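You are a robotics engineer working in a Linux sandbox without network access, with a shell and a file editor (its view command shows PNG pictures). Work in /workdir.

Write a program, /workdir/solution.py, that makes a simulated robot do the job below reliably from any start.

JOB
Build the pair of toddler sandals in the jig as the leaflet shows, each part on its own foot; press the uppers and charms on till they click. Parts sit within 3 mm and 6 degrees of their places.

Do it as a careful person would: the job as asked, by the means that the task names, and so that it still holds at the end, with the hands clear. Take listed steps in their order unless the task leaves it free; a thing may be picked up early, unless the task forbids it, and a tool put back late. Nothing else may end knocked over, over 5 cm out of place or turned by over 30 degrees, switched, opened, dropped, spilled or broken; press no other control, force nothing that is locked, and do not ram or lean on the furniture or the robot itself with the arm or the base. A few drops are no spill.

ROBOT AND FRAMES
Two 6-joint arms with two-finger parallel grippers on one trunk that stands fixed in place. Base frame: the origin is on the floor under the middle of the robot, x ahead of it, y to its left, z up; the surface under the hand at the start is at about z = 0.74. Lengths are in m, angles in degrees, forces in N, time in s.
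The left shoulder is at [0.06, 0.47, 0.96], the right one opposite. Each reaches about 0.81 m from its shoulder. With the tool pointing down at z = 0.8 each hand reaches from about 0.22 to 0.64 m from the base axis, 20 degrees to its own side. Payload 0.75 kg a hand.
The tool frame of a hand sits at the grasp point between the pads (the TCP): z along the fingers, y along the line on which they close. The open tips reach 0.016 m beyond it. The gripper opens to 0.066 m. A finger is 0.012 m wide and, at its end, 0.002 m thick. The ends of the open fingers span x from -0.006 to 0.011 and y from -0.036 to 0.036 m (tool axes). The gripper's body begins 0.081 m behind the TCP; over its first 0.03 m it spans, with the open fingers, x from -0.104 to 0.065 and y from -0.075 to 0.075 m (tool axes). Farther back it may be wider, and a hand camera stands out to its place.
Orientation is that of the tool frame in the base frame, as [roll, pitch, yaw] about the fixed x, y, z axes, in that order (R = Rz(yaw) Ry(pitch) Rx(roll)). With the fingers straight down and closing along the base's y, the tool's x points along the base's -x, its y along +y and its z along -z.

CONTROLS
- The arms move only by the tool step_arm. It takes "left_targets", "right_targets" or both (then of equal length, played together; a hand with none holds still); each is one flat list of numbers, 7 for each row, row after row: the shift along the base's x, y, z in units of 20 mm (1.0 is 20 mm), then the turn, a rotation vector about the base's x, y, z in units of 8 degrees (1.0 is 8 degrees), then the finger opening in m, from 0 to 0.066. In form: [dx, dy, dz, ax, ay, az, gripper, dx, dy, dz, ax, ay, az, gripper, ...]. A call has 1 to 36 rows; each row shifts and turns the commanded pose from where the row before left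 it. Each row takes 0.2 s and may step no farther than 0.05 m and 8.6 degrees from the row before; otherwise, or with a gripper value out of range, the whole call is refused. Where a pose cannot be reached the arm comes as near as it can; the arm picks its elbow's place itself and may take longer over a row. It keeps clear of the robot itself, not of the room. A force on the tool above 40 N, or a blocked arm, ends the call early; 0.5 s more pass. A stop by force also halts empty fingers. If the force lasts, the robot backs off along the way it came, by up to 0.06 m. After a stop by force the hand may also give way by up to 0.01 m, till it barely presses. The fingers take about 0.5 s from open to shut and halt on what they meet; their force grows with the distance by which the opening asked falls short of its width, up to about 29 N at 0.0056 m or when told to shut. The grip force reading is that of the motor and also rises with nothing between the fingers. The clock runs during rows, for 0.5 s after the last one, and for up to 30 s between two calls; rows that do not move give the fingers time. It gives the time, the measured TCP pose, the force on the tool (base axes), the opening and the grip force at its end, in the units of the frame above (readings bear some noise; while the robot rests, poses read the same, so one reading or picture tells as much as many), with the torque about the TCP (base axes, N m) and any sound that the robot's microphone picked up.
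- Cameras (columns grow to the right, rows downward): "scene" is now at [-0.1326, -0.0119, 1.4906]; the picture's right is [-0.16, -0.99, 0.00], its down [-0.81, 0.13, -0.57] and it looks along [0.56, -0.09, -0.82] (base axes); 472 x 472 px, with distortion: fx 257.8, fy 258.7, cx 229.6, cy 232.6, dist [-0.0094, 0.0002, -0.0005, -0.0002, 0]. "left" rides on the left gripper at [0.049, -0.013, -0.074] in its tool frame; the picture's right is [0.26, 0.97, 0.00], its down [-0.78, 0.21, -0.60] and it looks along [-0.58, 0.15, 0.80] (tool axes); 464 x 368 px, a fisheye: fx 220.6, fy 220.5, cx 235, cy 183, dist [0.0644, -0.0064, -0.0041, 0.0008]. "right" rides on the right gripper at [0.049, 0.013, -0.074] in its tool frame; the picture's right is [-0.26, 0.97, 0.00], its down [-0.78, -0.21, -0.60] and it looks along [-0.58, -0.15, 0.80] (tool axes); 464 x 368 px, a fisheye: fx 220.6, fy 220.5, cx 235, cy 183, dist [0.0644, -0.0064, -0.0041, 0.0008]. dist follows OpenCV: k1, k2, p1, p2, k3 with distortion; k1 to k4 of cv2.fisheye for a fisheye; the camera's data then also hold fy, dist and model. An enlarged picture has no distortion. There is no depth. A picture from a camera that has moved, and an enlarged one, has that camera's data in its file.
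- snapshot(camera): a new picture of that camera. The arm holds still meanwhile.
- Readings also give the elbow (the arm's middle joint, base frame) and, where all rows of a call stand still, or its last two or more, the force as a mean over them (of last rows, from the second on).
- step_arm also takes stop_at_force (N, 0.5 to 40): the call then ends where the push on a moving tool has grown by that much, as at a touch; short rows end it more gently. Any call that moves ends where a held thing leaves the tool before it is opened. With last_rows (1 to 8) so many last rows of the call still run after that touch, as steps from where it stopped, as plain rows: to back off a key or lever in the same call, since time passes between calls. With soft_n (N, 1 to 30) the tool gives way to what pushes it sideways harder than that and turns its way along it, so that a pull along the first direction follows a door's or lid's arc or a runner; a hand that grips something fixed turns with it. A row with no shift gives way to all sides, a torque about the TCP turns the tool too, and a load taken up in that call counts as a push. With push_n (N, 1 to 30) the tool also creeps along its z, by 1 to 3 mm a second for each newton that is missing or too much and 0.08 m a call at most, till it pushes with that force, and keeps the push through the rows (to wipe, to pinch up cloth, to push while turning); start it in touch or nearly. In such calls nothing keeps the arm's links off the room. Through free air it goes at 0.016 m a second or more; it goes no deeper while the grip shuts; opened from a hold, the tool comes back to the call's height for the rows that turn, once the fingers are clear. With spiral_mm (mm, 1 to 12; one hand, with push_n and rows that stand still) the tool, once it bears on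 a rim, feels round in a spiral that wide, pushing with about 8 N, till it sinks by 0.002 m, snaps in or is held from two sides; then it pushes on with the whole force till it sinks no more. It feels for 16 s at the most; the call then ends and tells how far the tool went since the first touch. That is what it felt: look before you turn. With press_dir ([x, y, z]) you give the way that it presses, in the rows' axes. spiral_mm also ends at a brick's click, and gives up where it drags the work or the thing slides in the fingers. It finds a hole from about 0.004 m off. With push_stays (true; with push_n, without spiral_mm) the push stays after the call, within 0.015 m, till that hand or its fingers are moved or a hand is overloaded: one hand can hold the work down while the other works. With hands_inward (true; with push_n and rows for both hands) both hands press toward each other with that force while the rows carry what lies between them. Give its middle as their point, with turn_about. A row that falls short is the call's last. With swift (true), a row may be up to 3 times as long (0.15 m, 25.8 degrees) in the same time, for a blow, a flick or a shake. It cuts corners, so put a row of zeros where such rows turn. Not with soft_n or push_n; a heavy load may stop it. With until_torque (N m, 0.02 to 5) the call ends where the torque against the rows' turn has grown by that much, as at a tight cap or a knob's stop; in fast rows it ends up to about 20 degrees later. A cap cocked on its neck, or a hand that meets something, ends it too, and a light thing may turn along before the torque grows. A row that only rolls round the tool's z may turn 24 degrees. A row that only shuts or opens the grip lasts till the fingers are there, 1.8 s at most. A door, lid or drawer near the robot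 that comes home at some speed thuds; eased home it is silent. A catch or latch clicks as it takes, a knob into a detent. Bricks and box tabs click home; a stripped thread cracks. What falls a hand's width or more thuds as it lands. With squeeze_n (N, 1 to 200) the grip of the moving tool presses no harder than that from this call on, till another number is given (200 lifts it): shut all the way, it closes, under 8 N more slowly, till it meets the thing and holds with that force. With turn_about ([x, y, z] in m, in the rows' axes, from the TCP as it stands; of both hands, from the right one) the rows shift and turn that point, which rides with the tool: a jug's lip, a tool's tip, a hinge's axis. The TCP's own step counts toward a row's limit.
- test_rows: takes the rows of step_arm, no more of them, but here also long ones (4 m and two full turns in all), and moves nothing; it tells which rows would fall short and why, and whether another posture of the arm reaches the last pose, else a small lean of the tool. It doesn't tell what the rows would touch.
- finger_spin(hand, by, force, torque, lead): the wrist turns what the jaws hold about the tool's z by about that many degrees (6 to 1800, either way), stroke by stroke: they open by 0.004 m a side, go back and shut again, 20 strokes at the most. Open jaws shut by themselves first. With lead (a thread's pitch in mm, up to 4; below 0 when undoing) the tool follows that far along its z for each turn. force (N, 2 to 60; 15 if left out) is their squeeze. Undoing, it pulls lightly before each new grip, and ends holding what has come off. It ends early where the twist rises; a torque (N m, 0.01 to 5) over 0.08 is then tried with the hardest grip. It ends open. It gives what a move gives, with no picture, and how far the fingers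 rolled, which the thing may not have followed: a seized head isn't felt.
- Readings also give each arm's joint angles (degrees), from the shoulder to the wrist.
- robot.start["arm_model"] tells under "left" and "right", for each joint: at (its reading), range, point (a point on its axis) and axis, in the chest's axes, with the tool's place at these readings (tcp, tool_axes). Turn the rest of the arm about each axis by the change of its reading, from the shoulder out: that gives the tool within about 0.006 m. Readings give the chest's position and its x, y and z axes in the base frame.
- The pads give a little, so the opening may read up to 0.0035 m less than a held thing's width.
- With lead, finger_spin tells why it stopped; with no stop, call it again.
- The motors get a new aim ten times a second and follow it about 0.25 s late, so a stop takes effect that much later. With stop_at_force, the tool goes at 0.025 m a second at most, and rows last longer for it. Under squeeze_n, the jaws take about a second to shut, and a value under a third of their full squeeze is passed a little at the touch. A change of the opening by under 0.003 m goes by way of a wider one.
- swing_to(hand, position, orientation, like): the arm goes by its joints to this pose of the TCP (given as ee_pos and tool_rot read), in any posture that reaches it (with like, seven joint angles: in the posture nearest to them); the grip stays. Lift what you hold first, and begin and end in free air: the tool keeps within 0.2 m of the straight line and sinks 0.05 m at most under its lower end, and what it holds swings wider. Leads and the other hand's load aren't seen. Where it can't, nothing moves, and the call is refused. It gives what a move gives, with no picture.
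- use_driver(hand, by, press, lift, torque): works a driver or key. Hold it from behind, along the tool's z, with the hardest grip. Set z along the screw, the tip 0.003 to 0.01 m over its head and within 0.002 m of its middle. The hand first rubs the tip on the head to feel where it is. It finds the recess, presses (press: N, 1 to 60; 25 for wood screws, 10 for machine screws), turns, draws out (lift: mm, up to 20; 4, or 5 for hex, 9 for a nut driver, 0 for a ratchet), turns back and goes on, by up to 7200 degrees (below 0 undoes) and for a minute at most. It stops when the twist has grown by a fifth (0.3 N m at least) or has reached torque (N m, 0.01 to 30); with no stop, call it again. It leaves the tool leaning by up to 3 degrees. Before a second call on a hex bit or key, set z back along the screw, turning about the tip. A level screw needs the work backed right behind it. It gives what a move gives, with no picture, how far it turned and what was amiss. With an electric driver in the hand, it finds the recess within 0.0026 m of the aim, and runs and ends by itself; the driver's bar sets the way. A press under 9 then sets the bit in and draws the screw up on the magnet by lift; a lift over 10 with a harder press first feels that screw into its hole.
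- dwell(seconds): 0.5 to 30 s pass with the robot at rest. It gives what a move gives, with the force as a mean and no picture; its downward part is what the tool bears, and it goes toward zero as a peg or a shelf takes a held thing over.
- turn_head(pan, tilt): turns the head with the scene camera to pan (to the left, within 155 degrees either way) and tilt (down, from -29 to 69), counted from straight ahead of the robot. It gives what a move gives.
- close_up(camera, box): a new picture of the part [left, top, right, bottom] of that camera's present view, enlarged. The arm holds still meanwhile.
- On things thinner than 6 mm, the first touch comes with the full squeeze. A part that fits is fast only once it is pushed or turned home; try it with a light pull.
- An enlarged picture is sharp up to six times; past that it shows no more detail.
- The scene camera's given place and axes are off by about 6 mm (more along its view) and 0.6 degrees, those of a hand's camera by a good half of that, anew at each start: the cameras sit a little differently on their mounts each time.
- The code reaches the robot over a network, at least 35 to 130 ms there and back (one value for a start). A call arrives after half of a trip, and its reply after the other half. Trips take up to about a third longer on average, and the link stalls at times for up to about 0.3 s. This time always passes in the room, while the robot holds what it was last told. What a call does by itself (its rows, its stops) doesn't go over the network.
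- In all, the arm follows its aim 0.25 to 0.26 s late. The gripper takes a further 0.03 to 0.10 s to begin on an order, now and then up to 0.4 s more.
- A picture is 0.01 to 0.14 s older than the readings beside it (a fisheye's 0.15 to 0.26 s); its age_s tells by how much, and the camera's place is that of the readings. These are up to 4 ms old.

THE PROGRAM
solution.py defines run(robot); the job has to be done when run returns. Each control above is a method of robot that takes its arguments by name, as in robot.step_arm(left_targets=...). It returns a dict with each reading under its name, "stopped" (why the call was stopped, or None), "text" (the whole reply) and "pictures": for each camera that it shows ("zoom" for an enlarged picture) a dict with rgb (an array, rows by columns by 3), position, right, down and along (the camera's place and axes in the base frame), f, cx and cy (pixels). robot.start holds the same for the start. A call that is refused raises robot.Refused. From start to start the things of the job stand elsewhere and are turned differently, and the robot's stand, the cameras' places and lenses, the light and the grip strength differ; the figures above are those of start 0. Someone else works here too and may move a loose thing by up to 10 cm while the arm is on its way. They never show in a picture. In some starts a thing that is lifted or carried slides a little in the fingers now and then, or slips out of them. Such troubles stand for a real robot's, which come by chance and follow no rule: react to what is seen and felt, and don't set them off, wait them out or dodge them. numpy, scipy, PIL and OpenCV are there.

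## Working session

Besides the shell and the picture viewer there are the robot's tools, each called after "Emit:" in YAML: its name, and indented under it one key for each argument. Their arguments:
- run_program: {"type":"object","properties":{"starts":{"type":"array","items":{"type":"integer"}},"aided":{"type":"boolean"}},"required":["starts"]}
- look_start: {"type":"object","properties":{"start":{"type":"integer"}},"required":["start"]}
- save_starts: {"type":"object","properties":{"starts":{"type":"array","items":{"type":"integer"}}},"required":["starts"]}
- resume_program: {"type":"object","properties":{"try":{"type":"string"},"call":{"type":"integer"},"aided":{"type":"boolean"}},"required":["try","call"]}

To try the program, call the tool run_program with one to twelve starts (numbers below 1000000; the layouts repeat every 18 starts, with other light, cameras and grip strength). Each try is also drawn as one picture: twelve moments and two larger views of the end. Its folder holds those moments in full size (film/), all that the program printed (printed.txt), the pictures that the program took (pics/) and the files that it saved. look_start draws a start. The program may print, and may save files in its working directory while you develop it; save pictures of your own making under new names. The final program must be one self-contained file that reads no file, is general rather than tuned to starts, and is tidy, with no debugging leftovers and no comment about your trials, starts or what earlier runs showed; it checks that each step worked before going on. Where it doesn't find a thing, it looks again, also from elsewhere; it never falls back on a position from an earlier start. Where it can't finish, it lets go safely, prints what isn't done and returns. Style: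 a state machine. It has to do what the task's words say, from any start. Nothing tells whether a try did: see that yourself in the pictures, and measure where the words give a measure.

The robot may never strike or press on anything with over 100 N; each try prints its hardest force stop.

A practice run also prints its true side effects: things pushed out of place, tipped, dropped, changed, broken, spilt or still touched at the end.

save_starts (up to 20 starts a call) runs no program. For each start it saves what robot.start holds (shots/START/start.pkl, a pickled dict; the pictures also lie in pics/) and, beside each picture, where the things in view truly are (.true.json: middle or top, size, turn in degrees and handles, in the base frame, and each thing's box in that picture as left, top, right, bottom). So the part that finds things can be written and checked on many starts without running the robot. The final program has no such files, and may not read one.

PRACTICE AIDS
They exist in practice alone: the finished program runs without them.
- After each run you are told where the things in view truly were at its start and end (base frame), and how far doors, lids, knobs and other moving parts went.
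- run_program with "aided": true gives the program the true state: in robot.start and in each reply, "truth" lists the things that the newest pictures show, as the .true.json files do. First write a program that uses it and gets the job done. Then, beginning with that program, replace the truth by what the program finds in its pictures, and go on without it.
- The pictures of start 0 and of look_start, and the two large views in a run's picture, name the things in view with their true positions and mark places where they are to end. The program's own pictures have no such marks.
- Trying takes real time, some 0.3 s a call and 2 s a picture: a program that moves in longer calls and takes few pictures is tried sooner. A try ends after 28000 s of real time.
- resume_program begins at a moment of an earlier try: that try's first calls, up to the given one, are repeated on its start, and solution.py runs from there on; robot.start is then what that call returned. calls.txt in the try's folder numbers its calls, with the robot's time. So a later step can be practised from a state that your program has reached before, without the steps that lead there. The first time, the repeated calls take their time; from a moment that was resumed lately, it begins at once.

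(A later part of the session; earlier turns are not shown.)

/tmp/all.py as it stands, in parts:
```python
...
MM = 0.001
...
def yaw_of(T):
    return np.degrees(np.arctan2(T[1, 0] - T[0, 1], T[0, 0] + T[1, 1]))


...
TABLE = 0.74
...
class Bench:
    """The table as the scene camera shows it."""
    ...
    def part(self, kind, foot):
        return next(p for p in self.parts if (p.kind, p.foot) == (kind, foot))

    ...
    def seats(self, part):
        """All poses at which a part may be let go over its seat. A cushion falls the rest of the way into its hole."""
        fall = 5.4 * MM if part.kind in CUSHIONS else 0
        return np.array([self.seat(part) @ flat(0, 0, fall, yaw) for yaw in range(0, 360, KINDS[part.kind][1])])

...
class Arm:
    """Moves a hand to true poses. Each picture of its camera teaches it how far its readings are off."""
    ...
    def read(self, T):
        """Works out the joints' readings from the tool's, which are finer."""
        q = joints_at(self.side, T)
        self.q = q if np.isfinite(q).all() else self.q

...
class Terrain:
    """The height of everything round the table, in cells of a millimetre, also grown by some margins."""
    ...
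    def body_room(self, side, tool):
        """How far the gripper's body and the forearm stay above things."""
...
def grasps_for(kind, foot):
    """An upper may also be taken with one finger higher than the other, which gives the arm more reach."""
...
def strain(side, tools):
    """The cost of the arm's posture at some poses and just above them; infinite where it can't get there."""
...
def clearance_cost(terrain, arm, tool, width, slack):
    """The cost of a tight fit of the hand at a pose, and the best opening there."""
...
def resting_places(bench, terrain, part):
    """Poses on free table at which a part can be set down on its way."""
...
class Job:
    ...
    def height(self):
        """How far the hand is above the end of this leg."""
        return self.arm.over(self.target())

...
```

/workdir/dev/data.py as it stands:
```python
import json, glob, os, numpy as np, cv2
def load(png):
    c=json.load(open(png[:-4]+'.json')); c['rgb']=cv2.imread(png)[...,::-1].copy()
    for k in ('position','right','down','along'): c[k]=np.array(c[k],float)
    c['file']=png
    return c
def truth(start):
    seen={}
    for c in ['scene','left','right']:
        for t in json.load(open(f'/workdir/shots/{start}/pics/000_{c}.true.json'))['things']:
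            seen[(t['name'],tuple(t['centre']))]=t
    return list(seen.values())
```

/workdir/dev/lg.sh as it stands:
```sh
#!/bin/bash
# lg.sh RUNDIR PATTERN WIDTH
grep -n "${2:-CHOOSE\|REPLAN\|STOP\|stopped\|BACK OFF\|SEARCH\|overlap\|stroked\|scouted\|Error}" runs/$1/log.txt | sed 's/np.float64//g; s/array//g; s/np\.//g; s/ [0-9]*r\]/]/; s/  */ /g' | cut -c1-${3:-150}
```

```bash
cd /workdir; sed -n 46,70p runs/030_start35/log.txt | cut -c1-230; echo ...; sed -n 148,165p runs/030_start35/log.txt | cut -c1-230; echo ...; sed -n 178,260p runs/030_start35/log.txt | grep -v refresh | cut -c1-230
```

```text
[92 137s 183r] CHOOSE right outsole [('right', 30, 0.7, [0.66, -0.44], 48), ('right', 30, 0.8, [0.57, -0.06], 48)]
[95 147s 192r] look#13 right blur 4.2 d [ 0.15 -0.05 -1.27 -0.21 -0.05 -0.01] Lmids:1.00/74 Rheel:0.59/22 Rfoot:0.47/36
      focus 0.98/154 moved [ 0.21 -0.23 -0.   -0.    0.   -0.09] true-est [-12.64  -1.05  -0.41] yaw -0.1 tilt 0
[97 150s 196r] look#14 right blur 2.4 d [ 0.34 -0.12 -0.06 -0.14 -0.04 -0.07] Lmids:1.00/76
      focus 0.97/210 moved [ 0.04 -0.13 -0.    0.   -0.   -0.01] true-est [-12.5   -1.09  -0.41] yaw -0.1 tilt 0
      settle [1.22 0.63]
      settle [1.04]
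[100 156s 200r] at grasp 1.7 [ 0.75  0.6  -1.51 -0.02 -0.01  0.11] [-1.7  0.2 -0.6]
[101 158s 201r] gripped 0.0484 0.0482 25.4
[104 164s 212r] look#15 right blur 3.0 d [ 0.06  0.22  0.46  0.05  0.06 -0.12] Ljig:0.83/158 Louts:0.97/80 Rfoot:0.85/128 Lheel:0.86/72
      held 0.97/209 moved [ 1.23  0.52 -1.36 -0.28 -0.77 -1.26] true-est [-11.32  -1.39   0.66] yaw -0.1 tilt 0
[107 168s 223r] look#16 right blur 1.6 d [ 0.95  0.1   0.13 -0.02 -0.05 -0.05] Ljig:0.77/662 Louts:0.97/279 Rfoot:0.76/203 Lheel:0.74/27
      held 0.95/473 moved [-0.   -0.08 -0.07 -0.17 -0.12 -0.03] true-est [-12.18  -1.57  -0.25] yaw -0.8 tilt 1
      settle [1.1  0.75]
[110 176s 230r] probed [ 0.01  0.3  -4.25] [-0.9 -1.2  0.1] False
[111 178s 233r] lowered [0.81 1.34 4.56] [-1.5 -2.3  2.6]
[112 180s 235r] press 6 [-0.17  0.75  1.08] [-0.4 -1.1 10.1]
[117 184s 243r] look#17 right blur 1.1 d [-0.14  0.07 -0.46  0.03  0.    0.03] Ljig:0.72/672 Louts:0.98/129 Rfoot:0.90/147 Lheel:0.80/75
      focus 0.97/466 moved [ 0.02  0.71  1.97  1.68 -0.29  0.53] true-est [-11.62  -1.67  -0.15] yaw -0.7 tilt 1
[117 184s 243r] INSPECT right outsole placed [ 0.02  0.71  1.97  1.68 -0.29  0.53] 0.97 False 0
[117 184s 243r] SCOUT right outsole [ 0.57 -0.06  0.75] 1
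[119 189s 248r] look#18 right blur 2.0 d [-0.4   0.05  0.13  0.11 -0.01 -0.  ] Ljig:0.64/457 Louts:0.97/59 Rfoot:0.91/65 Lheel:0.79/61
[119 189s 249r] scouted [ 0.63 -0.06  0.76] (np.float64(0.6), np.float64(0.36), np.False_, 0, array([ 0.58, -0.06,  0.77])) true-est [-19.73  -3.29   1.83] yaw -3.5 tilt 1
      refresh left midsole 0.99 178 [0.1 0.6]
      refresh right midsole 1.0 200 [0.4 0.4]
...
[155 257s 329r] CHOOSE right outsole [('right', 30, 0.8, [0.58, -0.06], 48), ('right', 30, 0.8, [0.57, -0.06], 48)]
[157 264s 335r] look#26 right blur 2.6 d [ 0.16 -0.02 -0.19  0.    0.04 -0.09] Ljig:0.85/295 Louts:0.97/74 Rfoot:0.93/120 Lheel:0.83/65
      focus 0.62/154 moved [ 0.6  -6.92 -3.4   0.48 -0.07 -3.88] true-est [-13.83  -1.45  -2.55] yaw -0.2 tilt 0
[159 268s 340r] look#27 right blur 1.6 d [ 0.28  0.11  0.41 -0.05 -0.05  0.02] Ljig:0.80/329 Louts:0.98/113 Rfoot:0.83/120 Lheel:0.72/25
      focus 0.99/207 moved [-0.12 -1.59 -2.54  1.48 -0.48 -0.25] true-est [-11.78  -1.66  -0.05] yaw 0.0 tilt 0
      settle [1.56 1.7  1.1 ]
      settle [1.32 0.87]
[164 278s 347r] at grasp 0.2 [0.74 0.32 0.24 0.02 0.22 0.08] [-0.6  0.3  0.1]
[165 280s 348r] gripped 0.0492 0.0482 25.5
NEW KEYS {'stopped in row 8 (right hand)': 'the held thing left the tool; the commanded pose is now the measured one'}
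   [166] STOP stopped in row 8 (right hand): the held thing left the tool; the commanded pose is now the measured one
stopped: stopped in row 8 (right hand): the held thing left the tool; the commanded pose is now the measured one
[172 293s 367r] look#28 right blur 2.0 d [-0.33 -0.47  0.08  0.06 -0.02 -0.05] Ljig:0.76/664 Louts:0.89/70 Rfoot:0.89/63 Lheel:0.67/57
      focus 0.98/455 moved [ 0.11 -1.05 -1.    0.6  -0.29  0.22] true-est [-11.15  -1.58   0.81] yaw -0.4 tilt 0
[172 293s 367r] INSPECT right outsole placed [ 0.11 -1.05 -1.    0.6  -0.29  0.22] 0.98 False 0
[172 293s 369r] CHOOSE left midsole [('right', 36, 0.8, [0.69, -0.3], 48), ('right', 36, 1.2, [0.39, 0.0], 48), ('left', 22, 1.7, [0.39, 0.0], 48), ('left', 22, 1.5, [0.57, 0.05], 48)]
[174 299s 373r] look#29 right blur 2.7 d [-0.53  0.65 -0.19  0.17 -0.17 -0.17] Ljig:0.28/25 Rfoot:0.67/43
      focus 1.00/228 moved [-0.66  0.26  0.   -0.   -0.    0.19] true-est [-11.7   -0.48  -0.03] yaw 0.0 tilt 0
...
[189 328s 406r] CHOOSE left midsole [('left', 22, 1.7, [0.39, 0.0], 48), ('left', 22, 1.5, [0.57, 0.05], 48)]
[192 338s 414r] look#33 left blur 3.6 d [-2.95 -1.48 -0.55  0.5  -0.72  0.  ] Ljig:0.91/103 Louts:1.00/21 Lball:0.67/12 Lheel:0.60/106 Lclov:0.69/13 Rhear:0.90/21
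      focus 0.99/237 moved [ 0.53 -0.15  0.   -0.    0.    0.25] true-est [-11.48  -1.21  -0.03] yaw -0.4 tilt 0
[194 342s 418r] look#34 left blur 1.8 d [-0.34 -0.29  0.16 -0.04  0.14  0.02] Ljig:0.34/59 Lheel:0.76/100 Rhear:0.68/19
      focus 1.00/297 moved [ 0.18  0.03  0.   -0.    0.   -0.03] true-est [-11.37  -1.08  -0.03] yaw -0.4 tilt 0
      settle [1.75 1.45]
[196 346s 420r] at grasp 1.5 [-0.11  0.99 -1.65 -0.21  0.05 -0.04] [0.3 0.1 0.9]
[197 348s 421r] gripped 0.0477 0.0479 25.1
NEW KEYS {'stopped in row 11 (left hand)': 'the held thing left the tool; the commanded pose is now the measured one'}
   [199] STOP stopped in row 11 (left hand): the held thing left the tool; the commanded pose is now the measured one
stopped: stopped in row 11 (left hand): the held thing left the tool; the commanded pose is now the measured one
[207 360s 437r] SEARCH missing []
[207 360s 438r] CHOOSE left midsole [('left', 30, 0.6, [0.44, 0.0], 48), ('left', 30, 0.7, [0.57, 0.05], 48)]
[209 366s 444r] look#35 left blur 2.7 d [-0.88 -0.42 -0.4  -0.03  0.2   0.04] Ljig:0.56/228 Louts:0.93/59 Routs:0.50/26 Lball:0.82/11 Ltoe :0.84/98 Lheel:0.68/80 Lclov:0.92/25
      focus 0.69/164 moved [ 3.05 -2.93  0.   -0.    0.   -1.78] true-est [-11.29  -1.8    8.97] yaw -1.1 tilt 7
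[211 370s 448r] look#36 left blur 1.7 d [-0.03 -0.17  0.13  0.05  0.11 -0.05] Ljig:0.45/211 Louts:0.96/28 Lheel:0.67/99 Lclov:0.72/36
      focus 0.46/235 moved [-0.63 -0.47  0.   -0.    0.    0.93] true-est [-11.22  -2.59   8.97] yaw -2.1 tilt 7
      settle [1.44 0.55]
      settle [0.99]
[214 376s 452r] at grasp -0.0 [-0.27 -0.78 -0.16  0.1  -0.03 -0.52] [-1.6  1.6  0.1]
[215 378s 454r] gripped 0.0479 0.0479 25.2
[218 384s 465r] look#37 left blur 2.8 d [ 0.39  0.95 -0.34 -0.06  0.06  0.03] Ljig:0.86/145 Routs:0.96/98 Rmids:1.00/22 Rfoot:0.60/94 Lclov:0.72/18
      held 0.70/308 moved [-0.44  0.72 10.55  7.37  2.26 -1.6 ] true-est [-11.28  -2.32  -0.97] yaw -0.4 tilt 7
[218 384s 468r] REPLAN ['righting', 'left', 0, 8, array([0.44, 0.33]), 0.0479]
[220 392s 478r] look#38 left blur 4.1 d [-0.82  1.4   0.22 -0.56  0.07 -0.18] Ljig:0.32/28 Rmids:0.97/32 Lball:0.58/12 Lfoot:0.88/83 Rheel:0.81/31 Lstra:0.82/95
      held 0.95/296 moved [-0.03  0.1  -0.18 -0.4  -0.38 -0.01] true-est [-11.01  -2.83   0.45] yaw 0.4 tilt 7
[222 398s 483r] set down [ 0.26 -0.92  0.78] [ 0.5 -0.9 -1.9]
[226 402s 490r] look#39 left blur 1.8 d [-0.15 -0.17 -0.88  0.25  0.21  0.03] Ljig:0.52/44 Rmids:0.99/72 Lball:0.70/30 Lfoot:0.82/84 Rtoe :0.72/54 Rheel:0.74/54 Lstra:0.74/94 Lstar:0.75/59 Rflow:0.78/27
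      focus 0.97/743 moved [ 1.15 -2.77 -4.89 -4.12 -2.63 -0.13] true-est [-11.47  -1.67  -0.22] yaw 0.3 tilt 3
[226 402s 490r] INSPECT left midsole loose [ 1.15 -2.77 -4.89 -4.12 -2.63 -0.13] 0.97 False 0
[226 402s 490r] CHOOSE left midsole [('left', 30, 0.4, [0.45, 0.33], 48), ('left', 30, 0.7, [0.57, 0.05], 48)]
[228 406s 494r] look#40 left blur 1.4 d [ 0.07  0.17 -0.18 -0.02  0.01  0.01] Ljig:0.30/20 Rmids:1.00/51 Lball:0.73/30 Lfoot:0.85/81 Rtoe :0.67/30 Rheel:0.77/44 Lstra:0.76/91 Lstar:0.75/16
      focus 1.00/242 moved [-0.18  0.37 -0.66  0.2  -0.03  0.  ] true-est [-11.13  -1.95   0.42] yaw 0.3 tilt 3
[230 409s 499r] look#41 left blur 1.5 d [ 0.19 -0.16 -0.05  0.01 -0.01  0.  ] Rmids:0.96/28 Lball:0.62/29 Lfoot:0.82/57 Rheel:0.58/64 Lstra:0.65/40
      focus 1.00/306 moved [ 0.1  -0.16  0.44  0.06  0.   -0.02] true-est [-11.31  -1.82  -0.01] yaw 0.3 tilt 3
      settle [0.57]
[231 412s 501r] at grasp 1.1 [ 0.61  0.07 -0.95  0.09 -0.02 -0.02] [-2.2  1.4  0.4]
[232 414s 502r] gripped 0.0479 0.0479 24.3
[235 420s 512r] look#42 left blur 2.7 d [-0.11  0.43 -0.42 -0.1  -0.01  0.03] Ljig:0.86/162 Routs:0.99/89 Rmids:1.00/24 Rfoot:0.70/90 Lclov:0.75/20
      held 0.81/307 moved [-0.21  0.36 -0.41  0.42  1.24 -0.04] true-est [-11.36  -1.66  -0.7 ] yaw 0.0 tilt 1
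[238 423s 522r] look#43 left blur 1.5 d [ 0.56 -0.8   0.19 -0.04  0.02 -0.05] Ljig:0.78/493 Routs:0.94/282 Rfoot:0.61/101 Lclov:0.65/23
      held 0.77/729 moved [ 0.03 -0.11  0.09 -0.06  0.15 -0.01] true-est [-11.42  -2.29  -0.36] yaw 0.0 tilt 0
      settle [2.08 1.78 1.62 0.24]
[243 436s 534r] probed [-0.62  1.25 -2.07] [-3.6  5.  -0.6] False
[244 438s 536r] wiggled [-1.62  1.04 -4.09] [-0.5  2.7  0.5] False
[245 440s 538r] probed [-0.52  0.84 -3.89] [-1.2  0.7 -0.1] False
[246 442s 540r] lowered [ 1.04 -1.1  18.68] [-1.5  3.   0.2]
[253 454s 555r] press 6 [-0.97  0.84  9.66] [ 1.  -1.   2.6]
[253 454s 555r] BACK OFF 1
[256 459s 564r] look#44 left blur 1.1 d [-0.15  0.31 -0.07 -0.05 -0.03 -0.  ] Ljig:0.84/154 Routs:0.96/96 Rmids:1.00/19 Rfoot:0.65/93 Lclov:0.72/18
      held 0.89/305 moved [-0.58 -0.75  0.24  0.78 -0.08 -0.17] true-est [-11.11  -2.29  -0.99] yaw -0.1 tilt 0
[259 462s 577r] look#45 left blur 1.2 d [ 0.13 -0.34  0.11  0.03 -0.   -0.04] Ljig:0.77/487 Routs:0.93/282 Rfoot:0.57/90 Lclov:0.62/21
      held 0.76/726 moved [ 0.09 -0.07  0.01 -0.16  0.02 -0.04] true-est [-11.99  -2.13  -0.9 ] yaw -0.0 tilt 0
      settle [1.1  0.79]
[262 472s 584r] probed [ 0.68 -0.66 -1.35] [-1.8  1.9  2. ] False
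[263 474s 586r] wiggled [-1.51  1.09 -5.01] [-2.4  3.6  1.1] False
[264 475s 588r] probed [-0.82  0.67 -5.83] [ 1.6 -1.5 -1.3] False
[266 480s 592r] lowered [ 0.48 -0.97  1.42] [ 2.9 -3.   1.1]
[267 481s 593r] press 6 [ 0.58 -0.76  0.73] [-0.2  0.7  9.4]
[272 486s 606r] look#46 left blur 1.1 d [-0.19  0.19 -0.06  0.05  0.01  0.02] Ljig:0.70/599 Louts:0.95/92 Routs:0.92/142 Rmids:1.00/13 Rfoot:0.66/92 Lclov:0.72/18
      focus 0.97/640 moved [ 1.31 -0.19  1.42 -0.24 -0.18 -0.26] true-est [-12.07  -1.91  -1.24] yaw 0.0 tilt 0
[272 486s 606r] INSPECT left midsole placed [ 1.31 -0.19  1.42 -0.24 -0.18 -0.26] 0.97 False 0
[272 486s 608r] CHOOSE right midsole None
[274 495s 616r] look#47 left blur 3.4 d [ 0.73 -0.41  1.08 -0.   -0.19  0.02] Ljig:0.69/45 Lball:0.61/23 Rheel:0.59/82 Lstra:0.55/55
      focus 1.00/128 moved [-1.86 -0.13  0.   -0.   -0.   -0.09] true-est [-10.71  -3.01  -0.06] yaw -0.7 tilt 0
      settle [0.69]
```

View /workdir/runs/030_start35/film.png

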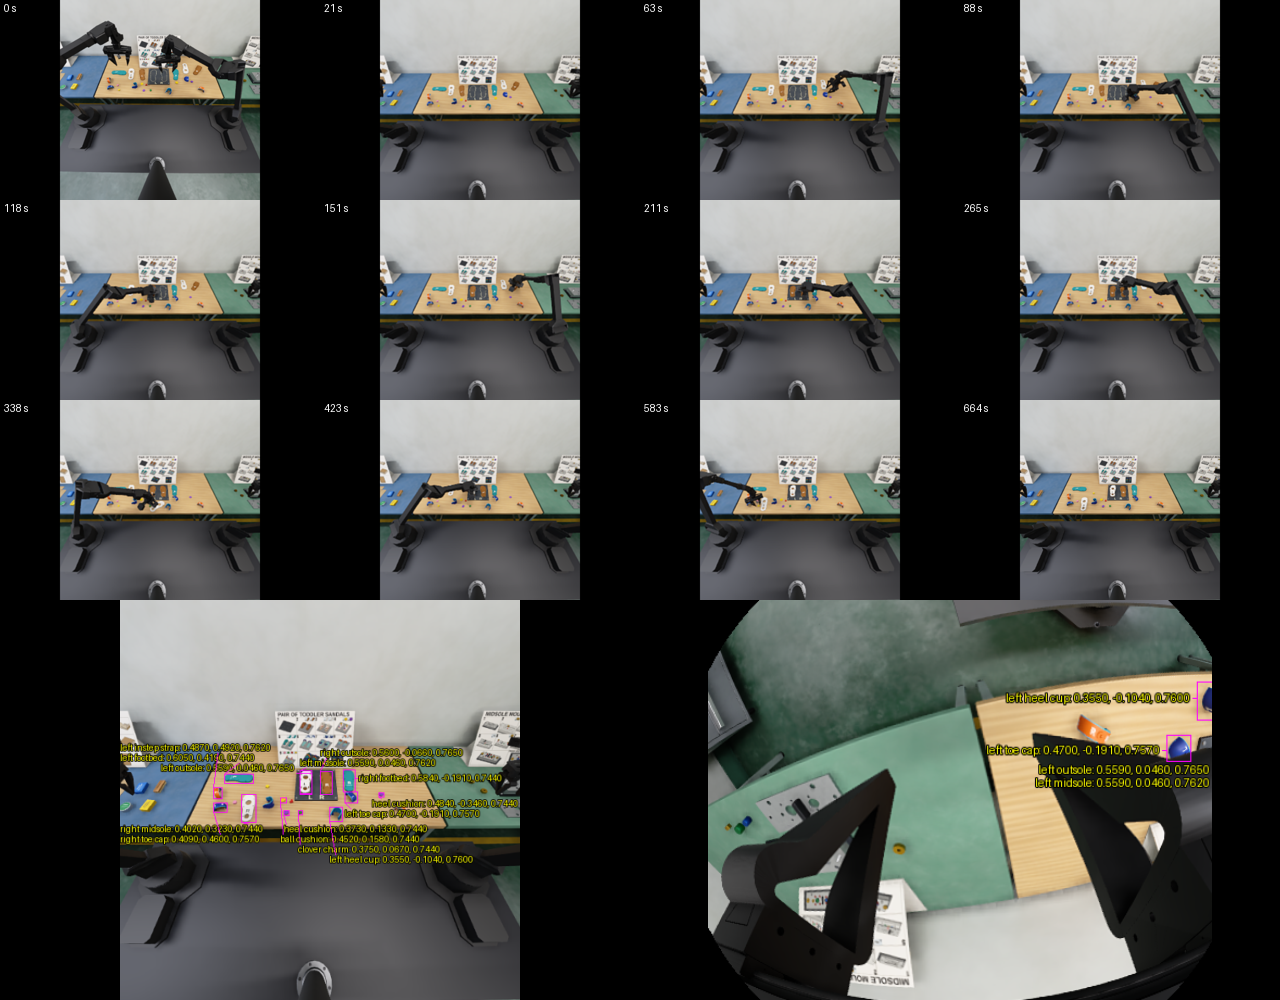

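```bash
cd /workdir; ls runs/030_start35/states | head -30 | tr '\n' ' '; cat > dev/t_state.py <<'EOF'
exec(open('/workdir/dev/lib.py').read())
class R: pass
def load(f):
    D=pickle.load(open(f,'rb')); b=Bench(None); b.__dict__.update(D['bench']); b.jig.__dict__.update(D['parts'][0])
    for d in D['parts'][1:]: b.part(d['kind'],d['foot']).__dict__.update(d)
    arms=[]
    for d in D['arms']: a=Arm.__new__(Arm); a.__dict__.update(d); arms.append(a)
    return b,arms
def why(b,arms,p):
    ter=Terrain(b,without=p); out=[]; rests=resting_places(b,ter,p)
    for name,Ts in (('src',[p.T]),('dst',b.seats(p))):
      for a in arms:
        n=[0,0,0]
        for g in grasps_for(*p.shape):
            for T in Ts:
                if not np.isfinite(strain(a.side,T@g.T)): continue
                n[0]+=1
                if ter.body_room(a.side,T@g.T)>0.006:
                    n[1]+=1; n[2]+=bool(np.isfinite(clearance_cost(ter,a,T@g.T,g.width,2*(name=='dst'))[0]))
        out.append(f'{name} {a.hand} {n}')
    return f"{p.name} {np.round(p.T[:2,3],2)} {yaw_of(p.T):.0f} "+' '.join(out)+f' rests {len(rests)} mid {np.unique(np.round(rests[np.abs(rests[:,1,3])<0.25][:,:2,3],2),axis=0).tolist()}'
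def draw(b,out='/tmp/a.png',marks=()):
    ter=Terrain(b); h=np.clip((ter.height[1]-TABLE)/0.05,0,1)[250:900,300:1700]; im=cv2.applyColorMap((h*255).astype(np.uint8),cv2.COLORMAP_VIRIDIS)
    cv2.polylines(im,[np.int32((b.table[:,::-1]-Terrain.CORNER[::-1])/MM-(300,250))],True,(255,255,255))
    for m in marks: cv2.circle(im,tuple(np.int32((np.array(m[:2])[::-1]-Terrain.CORNER[::-1])/MM-(300,250))),3,(0,0,255),-1)
    cv2.imwrite(out,im[::-1,::-1])
EOF
cat > /tmp/t.py <<'EOF'
exec(open('/workdir/dev/t_state.py').read())
b,arms=load('/workdir/runs/030_start35/states/0272.pkl'); p=b.part('midsole','R'); print(why(b,arms,p)); ter=Terrain(b,without=p); draw(b,marks=resting_places(b,ter,p)[:,:2,3])
b,arms=load('/workdir/runs/030_start35/states/0067.pkl'); p=b.part('midsole','R'); p2=b.part('midsole','L'); print(why(b,arms,p2))
EOF
python3 /tmp/t.py
```

```text
0051.pkl 0067.pkl 0092.pkl 0119.pkl 0126.pkl 0138.pkl 0155.pkl 0172.pkl 0189.pkl 0207.pkl 0226.pkl 0272.pkl 0286.pkl 0300.pkl 0314.pkl 0319.pkl 0341.pkl 0346.pkl 0351.pkl 0356.pkl 0361.pkl 0366.pkl 0371.pkl 0376.pkl 0381.pkl 0386.pkl 0391.pkl 0396.pkl 0401.pkl 0406.pkl right midsole [0.6  0.29] -85 src left [50, 46, 46] src right [0, 0, 0] dst left [0, 0, 0] dst right [30, 26, 26] rests 329 mid [[0.35, -0.24], [0.35, 0.24], [0.36, -0.24], [0.36, 0.24], [0.37, -0.24], [0.37, 0.24], [0.38, -0.24], [0.38, -0.21], [0.38, -0.19], [0.39, -0.24], [0.4, -0.24], [0.4, -0.21], [0.5, 0.24], [0.51, 0.24], [0.52, 0.19], [0.52, 0.2], [0.52, 0.21], [0.52, 0.22], [0.52, 0.23], [0.52, 0.24], [0.53, 0.18], [0.53, 0.19], [0.53, 0.22], [0.54, 0.2], [0.54, 0.23], [0.55, 0.18], [0.55, 0.19], [0.55, 0.2], [0.55, 0.21], [0.55, 0.22], [0.55, 0.23], [0.56, 0.18], [0.56, 0.2], [0.56, 0.23], [0.57, 0.16], [0.57, 0.18], [0.57, 0.19], [0.57, 0.22],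 [0.58, 0.15], [0.58, 0.17], [0.59, 0.15], [0.59, 0.17], [0.59, 0.18], [0.59, 0.19], [0.59, 0.2], [0.59, 0.22], [0.59, 0.23], [0.6, 0.15], [0.6, 0.16], [0.6, 0.18], [0.6, 0.19], [0.6, 0.2], [0.6, 0.22], [0.6, 0.23]]
left midsole [ 0.69 -0.31] 90 src left [0, 0, 0] src right [18, 18, 18] dst left [41, 41, 41] dst right [0, 0, 0] rests 182 mid [[0.35, -0.24], [0.35, 0.24], [0.36, -0.24], [0.36, 0.24], [0.37, -0.24], [0.38, -0.24], [0.38, -0.22], [0.38, -0.21], [0.39, -0.24], [0.39, -0.21], [0.39, 0.0], [0.4, -0.24], [0.43, -0.24]]
```

View /tmp/a.png

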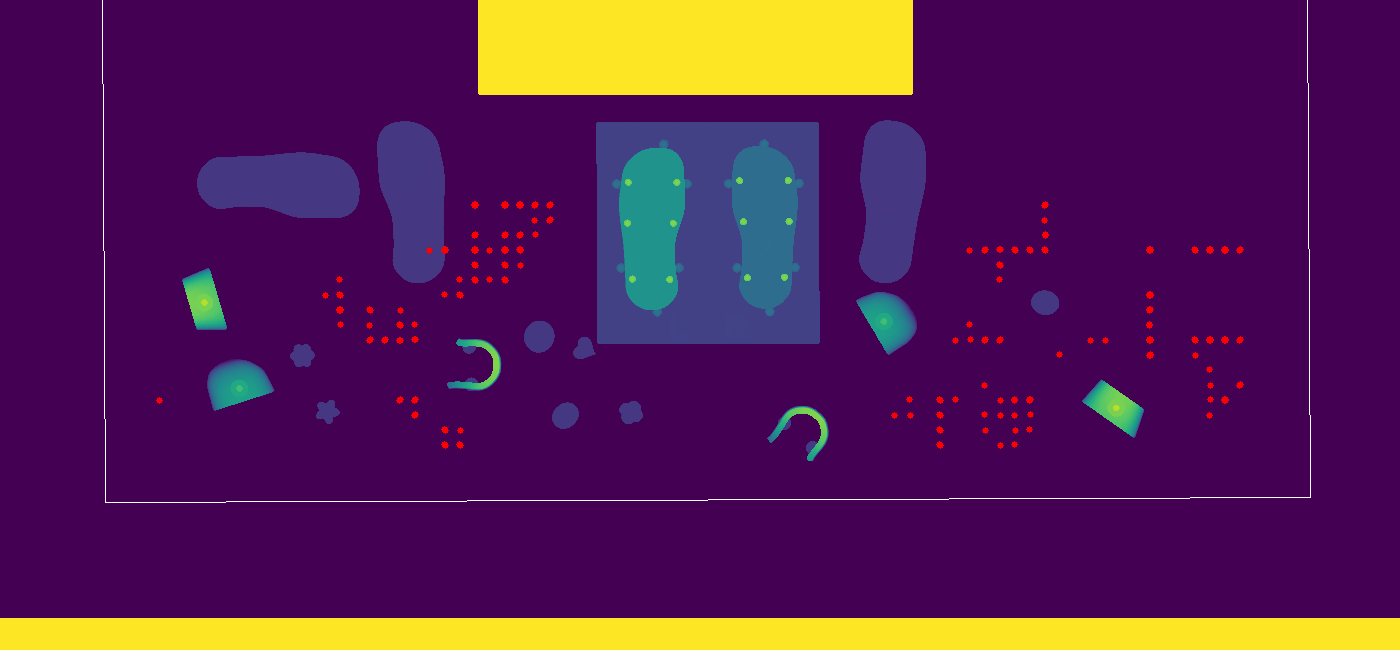

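```bash
cd /workdir; P="CHOOSE\|REPLAN\|STOP\|stopped\|BACK OFF\|SEARCH\|CLEAR\|scouted\|Error\|cover\|HARD\|overlap\|stroked"; dev/lg.sh 030_start30 "$P" 150 | grep -v "NEW KEYS\|stopped:" | head -120
```

```text
9:[55 57s] TEST cover left strap
10:[55 57s] CHOOSE left strap [('left', 21, 4.6, [0.66, 0.46], 59), ('left', 21, 4.0, [0.59, 0.37], 59)]
19:[63 77s] covering left heel cushion
26:[71 92s] CHOOSE left outsole [('left', 30, 1.4, [0.58, 0.18], 48), ('left', 30, 1.0, [0.56, 0.05], 48)]
46:[95 132s] CHOOSE right outsole [('right', 30, 0.7, [0.5, -0.47], 48), ('right', 30, 0.8, [0.56, -0.07], 48)]
57:[107 159s] REPLAN [('right', 30, 0.0, [0.5, -0.47], 48), ('right', 30, 1.2, [0.56, -0.07], 48)]
69:[123 184s] CHOOSE left midsole [('right', 30, 0.7, [0.7, -0.29], 48), ('right', 30, 0.4, [0.35, 0.08], 48), ('left', 22, 1.7, [0.35, 0.08], 48), ('
83:[139 217s] CHOOSE left midsole [('left', 22, 1.7, [0.35, 0.07], 48), ('left', 22, 1.1, [0.56, 0.05], 48)]
105:[170 275s] CHOOSE right midsole [('left', 22, 0.4, [0.59, 0.27], 48), ('left', 22, 0.6, [0.36, 0.11], 48), ('right', 30, 0.4, [0.36, 0.11], 48), (
120:[188 310s] CHOOSE right midsole [('right', 30, 0.4, [0.36, 0.11], 48), ('right', 30, 0.5, [0.56, -0.07], 48)]
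141:[214 363s] CHOOSE left ball cushion [('right', 28, 0.4, [0.37, -0.13], 27), ('right', 28, 0.4, [0.34, 0.07], 27), ('left', 28, 0.6, [0.34, 0.07], 
161:[235 400s] CHOOSE left ball cushion [('left', 28, 0.6, [0.34, 0.08], 28), ('left', 28, 5.2, [0.59, 0.05], 28)]
193:[270 471s] overlap 1.0 0.0 [0. 0. 0.] yaw 3.4 0.77 0.19068381263431525 true-est [-3.23 -0.63 0.15] yaw 2.5 tilt 0
194:[270 471s] CHOOSE right ball cushion [('right', 34, 0.6, [0.42, -0.18], 27), ('right', 34, 2.0, [0.59, -0.06], 27)]
226:[301 535s] overlap 1.0 0.0 [0. 0. 0.] yaw -0.4 0.63 0.645424931160113 true-est [-2.74 -0.44 0.15] yaw -1.0 tilt 0
227:[301 535s] CHOOSE left heel cushion None
241:[308 542s] SEARCH missing []
242:[308 542s] CHOOSE left heel cushion None
243:[308 542s] CLEAR left strap ['righting', 'left', 0, 0, ([0.55, 0.26]), 0.0589]
272:[330 579s] SEARCH missing []
273:[330 579s] CHOOSE left heel cushion [('left', 28, 0.7, [0.45, 0.27], 25), ('left', 28, 0.7, [0.51, 0.05], 25)]
278:[333 584s] CHOOSE left heel cushion [('left', 28, 0.7, [0.45, 0.27], 25), ('left', 28, 0.7, [0.51, 0.05], 25)]
308:[363 639s] overlap 1.0 0.0 [0. 0. 0.] yaw -0.4 0.63 0.7775420111024374 true-est [-1.92 -0.97 0.15] yaw 0.0 tilt 0
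309:[363 639s] CHOOSE right heel cushion [('right', 22, 0.8, [0.5, -0.28], 25), ('right', 22, 0.7, [0.51, -0.07], 25)]
341:[398 707s] overlap 1.0 0.0 [0. 0. 0.] yaw -0.0 0.73 0.7653109657039834 true-est [-3.27 0.92 0.14] yaw -0.9 tilt 0
342:[398 707s] CHOOSE left footbed [('left', 22, 0.8, [0.58, 0.37], 48), ('left', 22, 1.2, [0.56, 0.05], 48)]
363:[428 766s] CHOOSE right footbed [('right', 22, 0.4, [0.56, -0.19], 48), ('right', 22, 0.6, [0.57, -0.07], 48)]
385:[458 826s] CHOOSE left toe cap [('right', 22, 1.7, [0.41, -0.42], 61), ('right', 22, 1.8, [0.35, -0.08], 61), ('left', 41, 5.5, [0.35, -0.08], 61)
401:[475 863s] CHOOSE left toe cap [('left', 41, 5.5, [0.36, -0.08], 61), ('left', 41, 5.1, [0.61, 0.05], 61)]
422:[499 914s] CHOOSE right toe cap [('left', 22, 1.7, [0.41, 0.35], 61), ('left', 22, 1.8, [0.38, -0.05], 61), ('right', 42, 2.0, [0.38, -0.05], 61),
438:[516 952s] CHOOSE right toe cap [('right', 42, 2.1, [0.38, -0.05], 61), ('right', 42, 1.9, [0.62, -0.06], 61)]
459:[545 1013s] CHOOSE left heel cup [('right', 22, 0.4, [0.41, -0.29], 49), ('right', 22, 0.4, [0.38, -0.05], 49), ('left', 30, 0.4, [0.38, -0.05], 4
475:[562 1048s] CHOOSE left heel cup [('left', 30, 0.4, [0.38, -0.05], 49), ('left', 30, 0.4, [0.51, 0.05], 49)]
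485: [573] STOP stopped in row 10 (left hand): the held thing left the tool; the commanded pose is now the measured one
494:[581 1080s] SEARCH missing []
495:[581 1080s] CHOOSE left heel cup [('left', 30, 0.7, [0.36, -0.1], 49), ('left', 30, 0.4, [0.51, 0.05], 49)]
517:[605 1129s] CHOOSE right heel cup [('left', 22, 0.4, [0.42, 0.19], 49), ('left', 22, 0.4, [0.34, -0.05], 49), ('right', 22, 0.4, [0.34, -0.05], 49
533:[621 1162s] CHOOSE right heel cup [('right', 22, 0.4, [0.34, -0.05], 49), ('right', 22, 0.4, [0.52, -0.07], 49)]
555:[653 1224s] CHOOSE left strap [('left', 22, 0.7, [0.55, 0.26], 58), ('left', 22, 0.7, [0.38, 0.22], 58), ('left', 36, 0.7, [0.38, 0.22], 58), ('le
570:[670 1260s] CHOOSE left strap [('left', 36, 0.7, [0.39, 0.23], 58), ('left', 36, 0.7, [0.57, 0.05], 58)]
589:[692 1306s] CHOOSE right strap [('right', 30, 0.7, [0.65, -0.48], 58), ('right', 30, 0.7, [0.35, -0.16], 58), ('right', 30, 0.7, [0.35, -0.16], 58
605:[710 1347s] CHOOSE right strap [('right', 30, 0.7, [0.36, -0.17], 58), ('right', 30, 0.5, [0.57, -0.07], 58)]
626:[736 1402s] CHOOSE left clover [('right', 22, 0.4, [0.35, -0.38], 19), ('right', 22, 0.4, [0.38, 0.03], 19), ('left', 42, 1.3, [0.38, 0.03], 20), 
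630:[739 1413s] CHOOSE left clover [('right', 22, 0.4, [0.35, -0.38], 19), ('right', 22, 0.4, [0.32, -0.09], 19), ('left', 42, 1.3, [0.32, -0.09], 20)
644:[757 1440s] CHOOSE left clover [('left', 42, 1.3, [0.33, -0.09], 20), ('left', 42, 2.1, [0.61, 0.05], 20)]
663:[781 1492s] CHOOSE left star [('left', 30, 0.4, [0.43, 0.44], 21), ('left', 30, 0.5, [0.57, 0.05], 21)]
684:[809 1551s] CHOOSE right flower [('left', 22, 0.4, [0.52, 0.44], 20), ('left', 22, 0.4, [0.32, -0.02], 20), ('right', 36, 1.0, [0.32, -0.02], 21),
688:[812 1561s] CHOOSE right flower [('left', 22, 0.4, [0.52, 0.44], 20), ('left', 22, 0.4, [0.36, 0.03], 20), ('right', 36, 1.0, [0.36, 0.03], 21), (
703:[834 1596s] CHOOSE right flower [('right', 36, 1.0, [0.35, 0.03], 21), ('right', 36, 1.4, [0.62, -0.06], 21)]
723:[862 1657s] CHOOSE right toe cap [('right', 35, 6.2, [0.62, -0.06], 61), ('right', 35, 5.1, [0.62, -0.06], 61)]
736:[876 1687s] CHOOSE right heart [('left', 22, 0.4, [0.43, 0.1], 18), ('left', 22, 0.4, [0.32, -0.01], 18), ('right', 36, 0.5, [0.32, -0.01], 18), (
751:[895 1727s] CHOOSE right heart [('right', 36, 0.5, [0.32, -0.01], 18), ('right', 36, 0.6, [0.57, -0.07], 18)]
770:[932 1806s] BACK OFF 1
781:[959 1864s] BACK OFF 2
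782:[960 1867s] REPLAN [('right', 36, 0.0, [0.32, -0.01], 17), ('right', 36, 0.4, [0.32, -0.54], 17), ('right', 42, 1.2, [0.32, -0.54], 19), ('right',
789:[969 1881s] CHOOSE right heart [('right', 42, 1.2, [0.32, -0.54], 19), ('right', 42, 1.6, [0.57, -0.07], 19)]
808:[1005 1953s] BACK OFF 1
819:[1032 2010s] BACK OFF 2
820:[1033 2014s] REPLAN [('right', 42, 0.0, [0.32, -0.54], 18), ('right', 42, 9.8, [0.57, -0.07], 18)]
831:[1059 2069s] BACK OFF 1
842:[1086 2126s] BACK OFF 2
843:[1087 2130s] REPLAN [('right', 42, 0.0, [0.32, -0.54], 18), ('right', 42, 0.5, [0.32, -0.54], 18), ('right', 30, 1.6, [0.32, -0.54], 20), ('right'
850:[1096 2145s] CHOOSE right heart [('right', 30, 1.6, [0.32, -0.54], 20), ('right', 30, 1.7, [0.57, -0.07], 20)]
872:[1142 2227s] SEARCH missing []
```

```bash
cd /workdir; P="REPLAN\|STOP\|stopped\|BACK OFF\|SEARCH\|CLEAR\|scouted\|Error\|cover\|HARD\|overlap\|stroked"; dev/lg.sh 030_start52 "$P" 150 | grep -v "NEW KEYS\|stopped:" | head -40; for f in runs/030*/log.txt; do awk -v f=$f '/CHOOSE/{c=$0} /at grasp/{g=$0} /gripped/{ if (c ~ /cushion/) {split(c,a,"\\[\\("); print f, substr(a[2],1,16), g, $0} }' $f; done | sed 's/runs\///; s/\/log.txt//; s/\[[0-9]* [0-9]*s [0-9]*r\]//g; s/  */ /g' | cut -c1-190; grep -h "overlap" runs/030*/log.txt | cut -c1-170
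```

```text
9:[53 61s] TEST cover left strap
19:[61 82s] covering left heel cushion
169:[242 436s] overlap 1.0 0.0 [0. 0. 0.] yaw 0.9 0.68 0.7591772397574115 true-est [-15.71 -5.08 0.14] yaw -1.5 tilt 0
202:[272 496s] overlap 1.0 0.0 [0. 0. 0.] yaw 1.0 0.61 0.7257646745002946 true-est [-16.96 -4.4 0.16] yaw 0.3 tilt 0
221:[281 510s] SEARCH missing []
223:[281 510s] CLEAR left strap ['righting', 'left', 0, 0, ([0.43, 0.15]), 0.0589]
252:[303 549s] SEARCH missing []
289:[334 606s] overlap 1.0 0.0 [0. 0. 0.] yaw -0.6 0.66 0.17994662039767 true-est [-16.83 -4.29 0.15] yaw -1.6 tilt 0
339:[384 701s] overlap 1.0 0.0 [0. 0. 0.] yaw -0.6 0.61 0.8285635023652048 true-est [-16.63 -4.47 0.15] yaw -1.3 tilt 0
354:[393 718s] SEARCH missing []
030_start30 'right', 28, 0.4 at grasp 0.4 [ 0.26 -0.56 -0.27 0.32 0.09 -0.18] [-0.6 -0.6 -0.3] gripped 0.0265 0.0274 18.8
030_start30 'left', 28, 0.6, at grasp -1.6 [-1.02 1.03 1.22 -0.33 -0.07 -0.09] [-0.7 -0.4 0.1] gripped 0.0271 0.0278 19.3
030_start30 'right', 34, 0.6 at grasp 0.2 [-0.15 0.17 -0.35 0.07 -0.01 -0.31] [0.5 1.2 0.1] gripped 0.0265 0.0274 19.4
030_start30 at grasp -1.1 [ 0.31 -0.54 1.14 0.17 0.07 0.2 ] [ 0.4 0.2 -1.1] gripped 0.0588 0.0589 20.0
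030_start30 'left', 28, 0.7, at grasp 0.1 [ 0.41 0.67 0.07 -0.1 -0.23 -0.35] [ 1.1 -0.4 -1.4] gripped 0.0237 0.0246 18.9
030_start30 'right', 22, 0.8 at grasp 0.2 [ 0.07 0.13 -0.22 0. -0. 0.04] [-1.2 -0.5 0. ] gripped 0.0237 0.0247 19.6
030_start33 'right', 28, 0.4 at grasp -0.4 [ 0.33 -0.26 0.67 -0. 0.12 0.13] [-3. -2.5 0. ] gripped 0.0262 0.0274 30.9
030_start33 'right', 22, 0.4 at grasp -0.1 [ 0.68 -0.28 0.42 -0.12 0.04 -0.28] [-0.2 -1.2 -1. ] gripped 0.0262 0.0274 32.8
030_start33 'right', 22, 0.7 at grasp 0.0 [-0.1 -0.43 -0.05 -0.03 0.03 0.01] [ 0. 0.6 -1.5] gripped 0.0235 0.0246 32.0
030_start52 'left', 22, 0.6, at grasp -0.6 [-0.33 -0.42 0.55 0.07 -0.29 0.23] [ 0.8 0.3 -0.1] gripped 0.0264 0.0275 25.4
030_start52 'right', 28, 0.4 at grasp -0.2 [ 0.09 -1.16 0.31 0.24 0.09 0.03] [-1. -0.9 -0.7] gripped 0.0264 0.0274 25.1
030_start52 'right', 22, 0.4 at grasp -0.4 [ 0.25 0.13 0.57 -0.17 0.35 -0.02] [ 0.1 -0.8 -0.7] gripped 0.0264 0.0274 24.7
030_start52 at grasp 0.3 [ 0.57 0.71 -0.33 -0.15 0.1 0.14] [-0.1 0.2 -0.7] gripped 0.0583 0.0589 26.1
030_start52 'right', 28, 0.7 at grasp -0.4 [0.47 0.23 0.72 0.02 0.04 0.15] [ 1.5 1.7 -1.3] gripped 0.0235 0.0246 25.5
030_start52 'left', 28, 0.4, at grasp -0.6 [ 0.47 -0.13 0.92 0.01 0.15 0.02] [-0.7 1. -0.3] gripped 0.0206 0.0216 24.9
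030_start52 'right', 28, 0.7 at grasp -0.4 [-0.36 0.79 0.24 -0.17 -0.1 0.1 ] [-0.6 0.2 0.4] gripped 0.0235 0.0246 24.2
[270 471s 611r] overlap 1.0 0.0 [0. 0. 0.] yaw 3.4 0.77 0.19068381263431525 true-est [-3.23 -0.63  0.15] yaw 2.5 tilt 0
[301 535s 716r] overlap 1.0 0.0 [0. 0. 0.] yaw -0.4 0.63 0.645424931160113 true-est [-2.74 -0.44  0.15] yaw -1.0 tilt 0
[363 639s 872r] overlap 1.0 0.0 [0. 0. 0.] yaw -0.4 0.63 0.7775420111024374 true-est [-1.92 -0.97  0.15] yaw 0.0 tilt 0
[398 707s 954r] overlap 1.0 0.0 [0. 0. 0.] yaw -0.0 0.73 0.7653109657039834 true-est [-3.27  0.92  0.14] yaw -0.9 tilt 0
[257 457s 588r] overlap 1.0 0.0 [0. 0. 0.] yaw -2.0 0.87 0.7770760088819196 true-est [4.66 1.32 0.14] yaw 0.5 tilt 0
[291 523s 702r] overlap 1.0 0.0 [0. 0. 0.] yaw 1.4 0.66 0.6285417104902505 true-est [6.15 1.18 0.16] yaw -0.7 tilt 0
[323 584s 792r] overlap 1.0 0.0 [0. 0. 0.] yaw 2.2 0.6 0.7398579980517865 true-est [5.63 2.84 0.14] yaw 1.3 tilt 0
[242 436s 571r] overlap 1.0 0.0 [0. 0. 0.] yaw 0.9 0.68 0.7591772397574115 true-est [-15.71  -5.08   0.14] yaw -1.5 tilt 0
[272 496s 671r] overlap 1.0 0.0 [0. 0. 0.] yaw 1.0 0.61 0.7257646745002946 true-est [-16.96  -4.4    0.16] yaw 0.3 tilt 0
[334 606s 836r] overlap 1.0 0.0 [0. 0. 0.] yaw -0.6 0.66 0.17994662039767 true-est [-16.83  -4.29   0.15] yaw -1.6 tilt 0
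[384 701s 953r] overlap 1.0 0.0 [0. 0. 0.] yaw -0.6 0.61 0.8285635023652048 true-est [-16.63  -4.47   0.15] yaw -1.3 tilt 0
```

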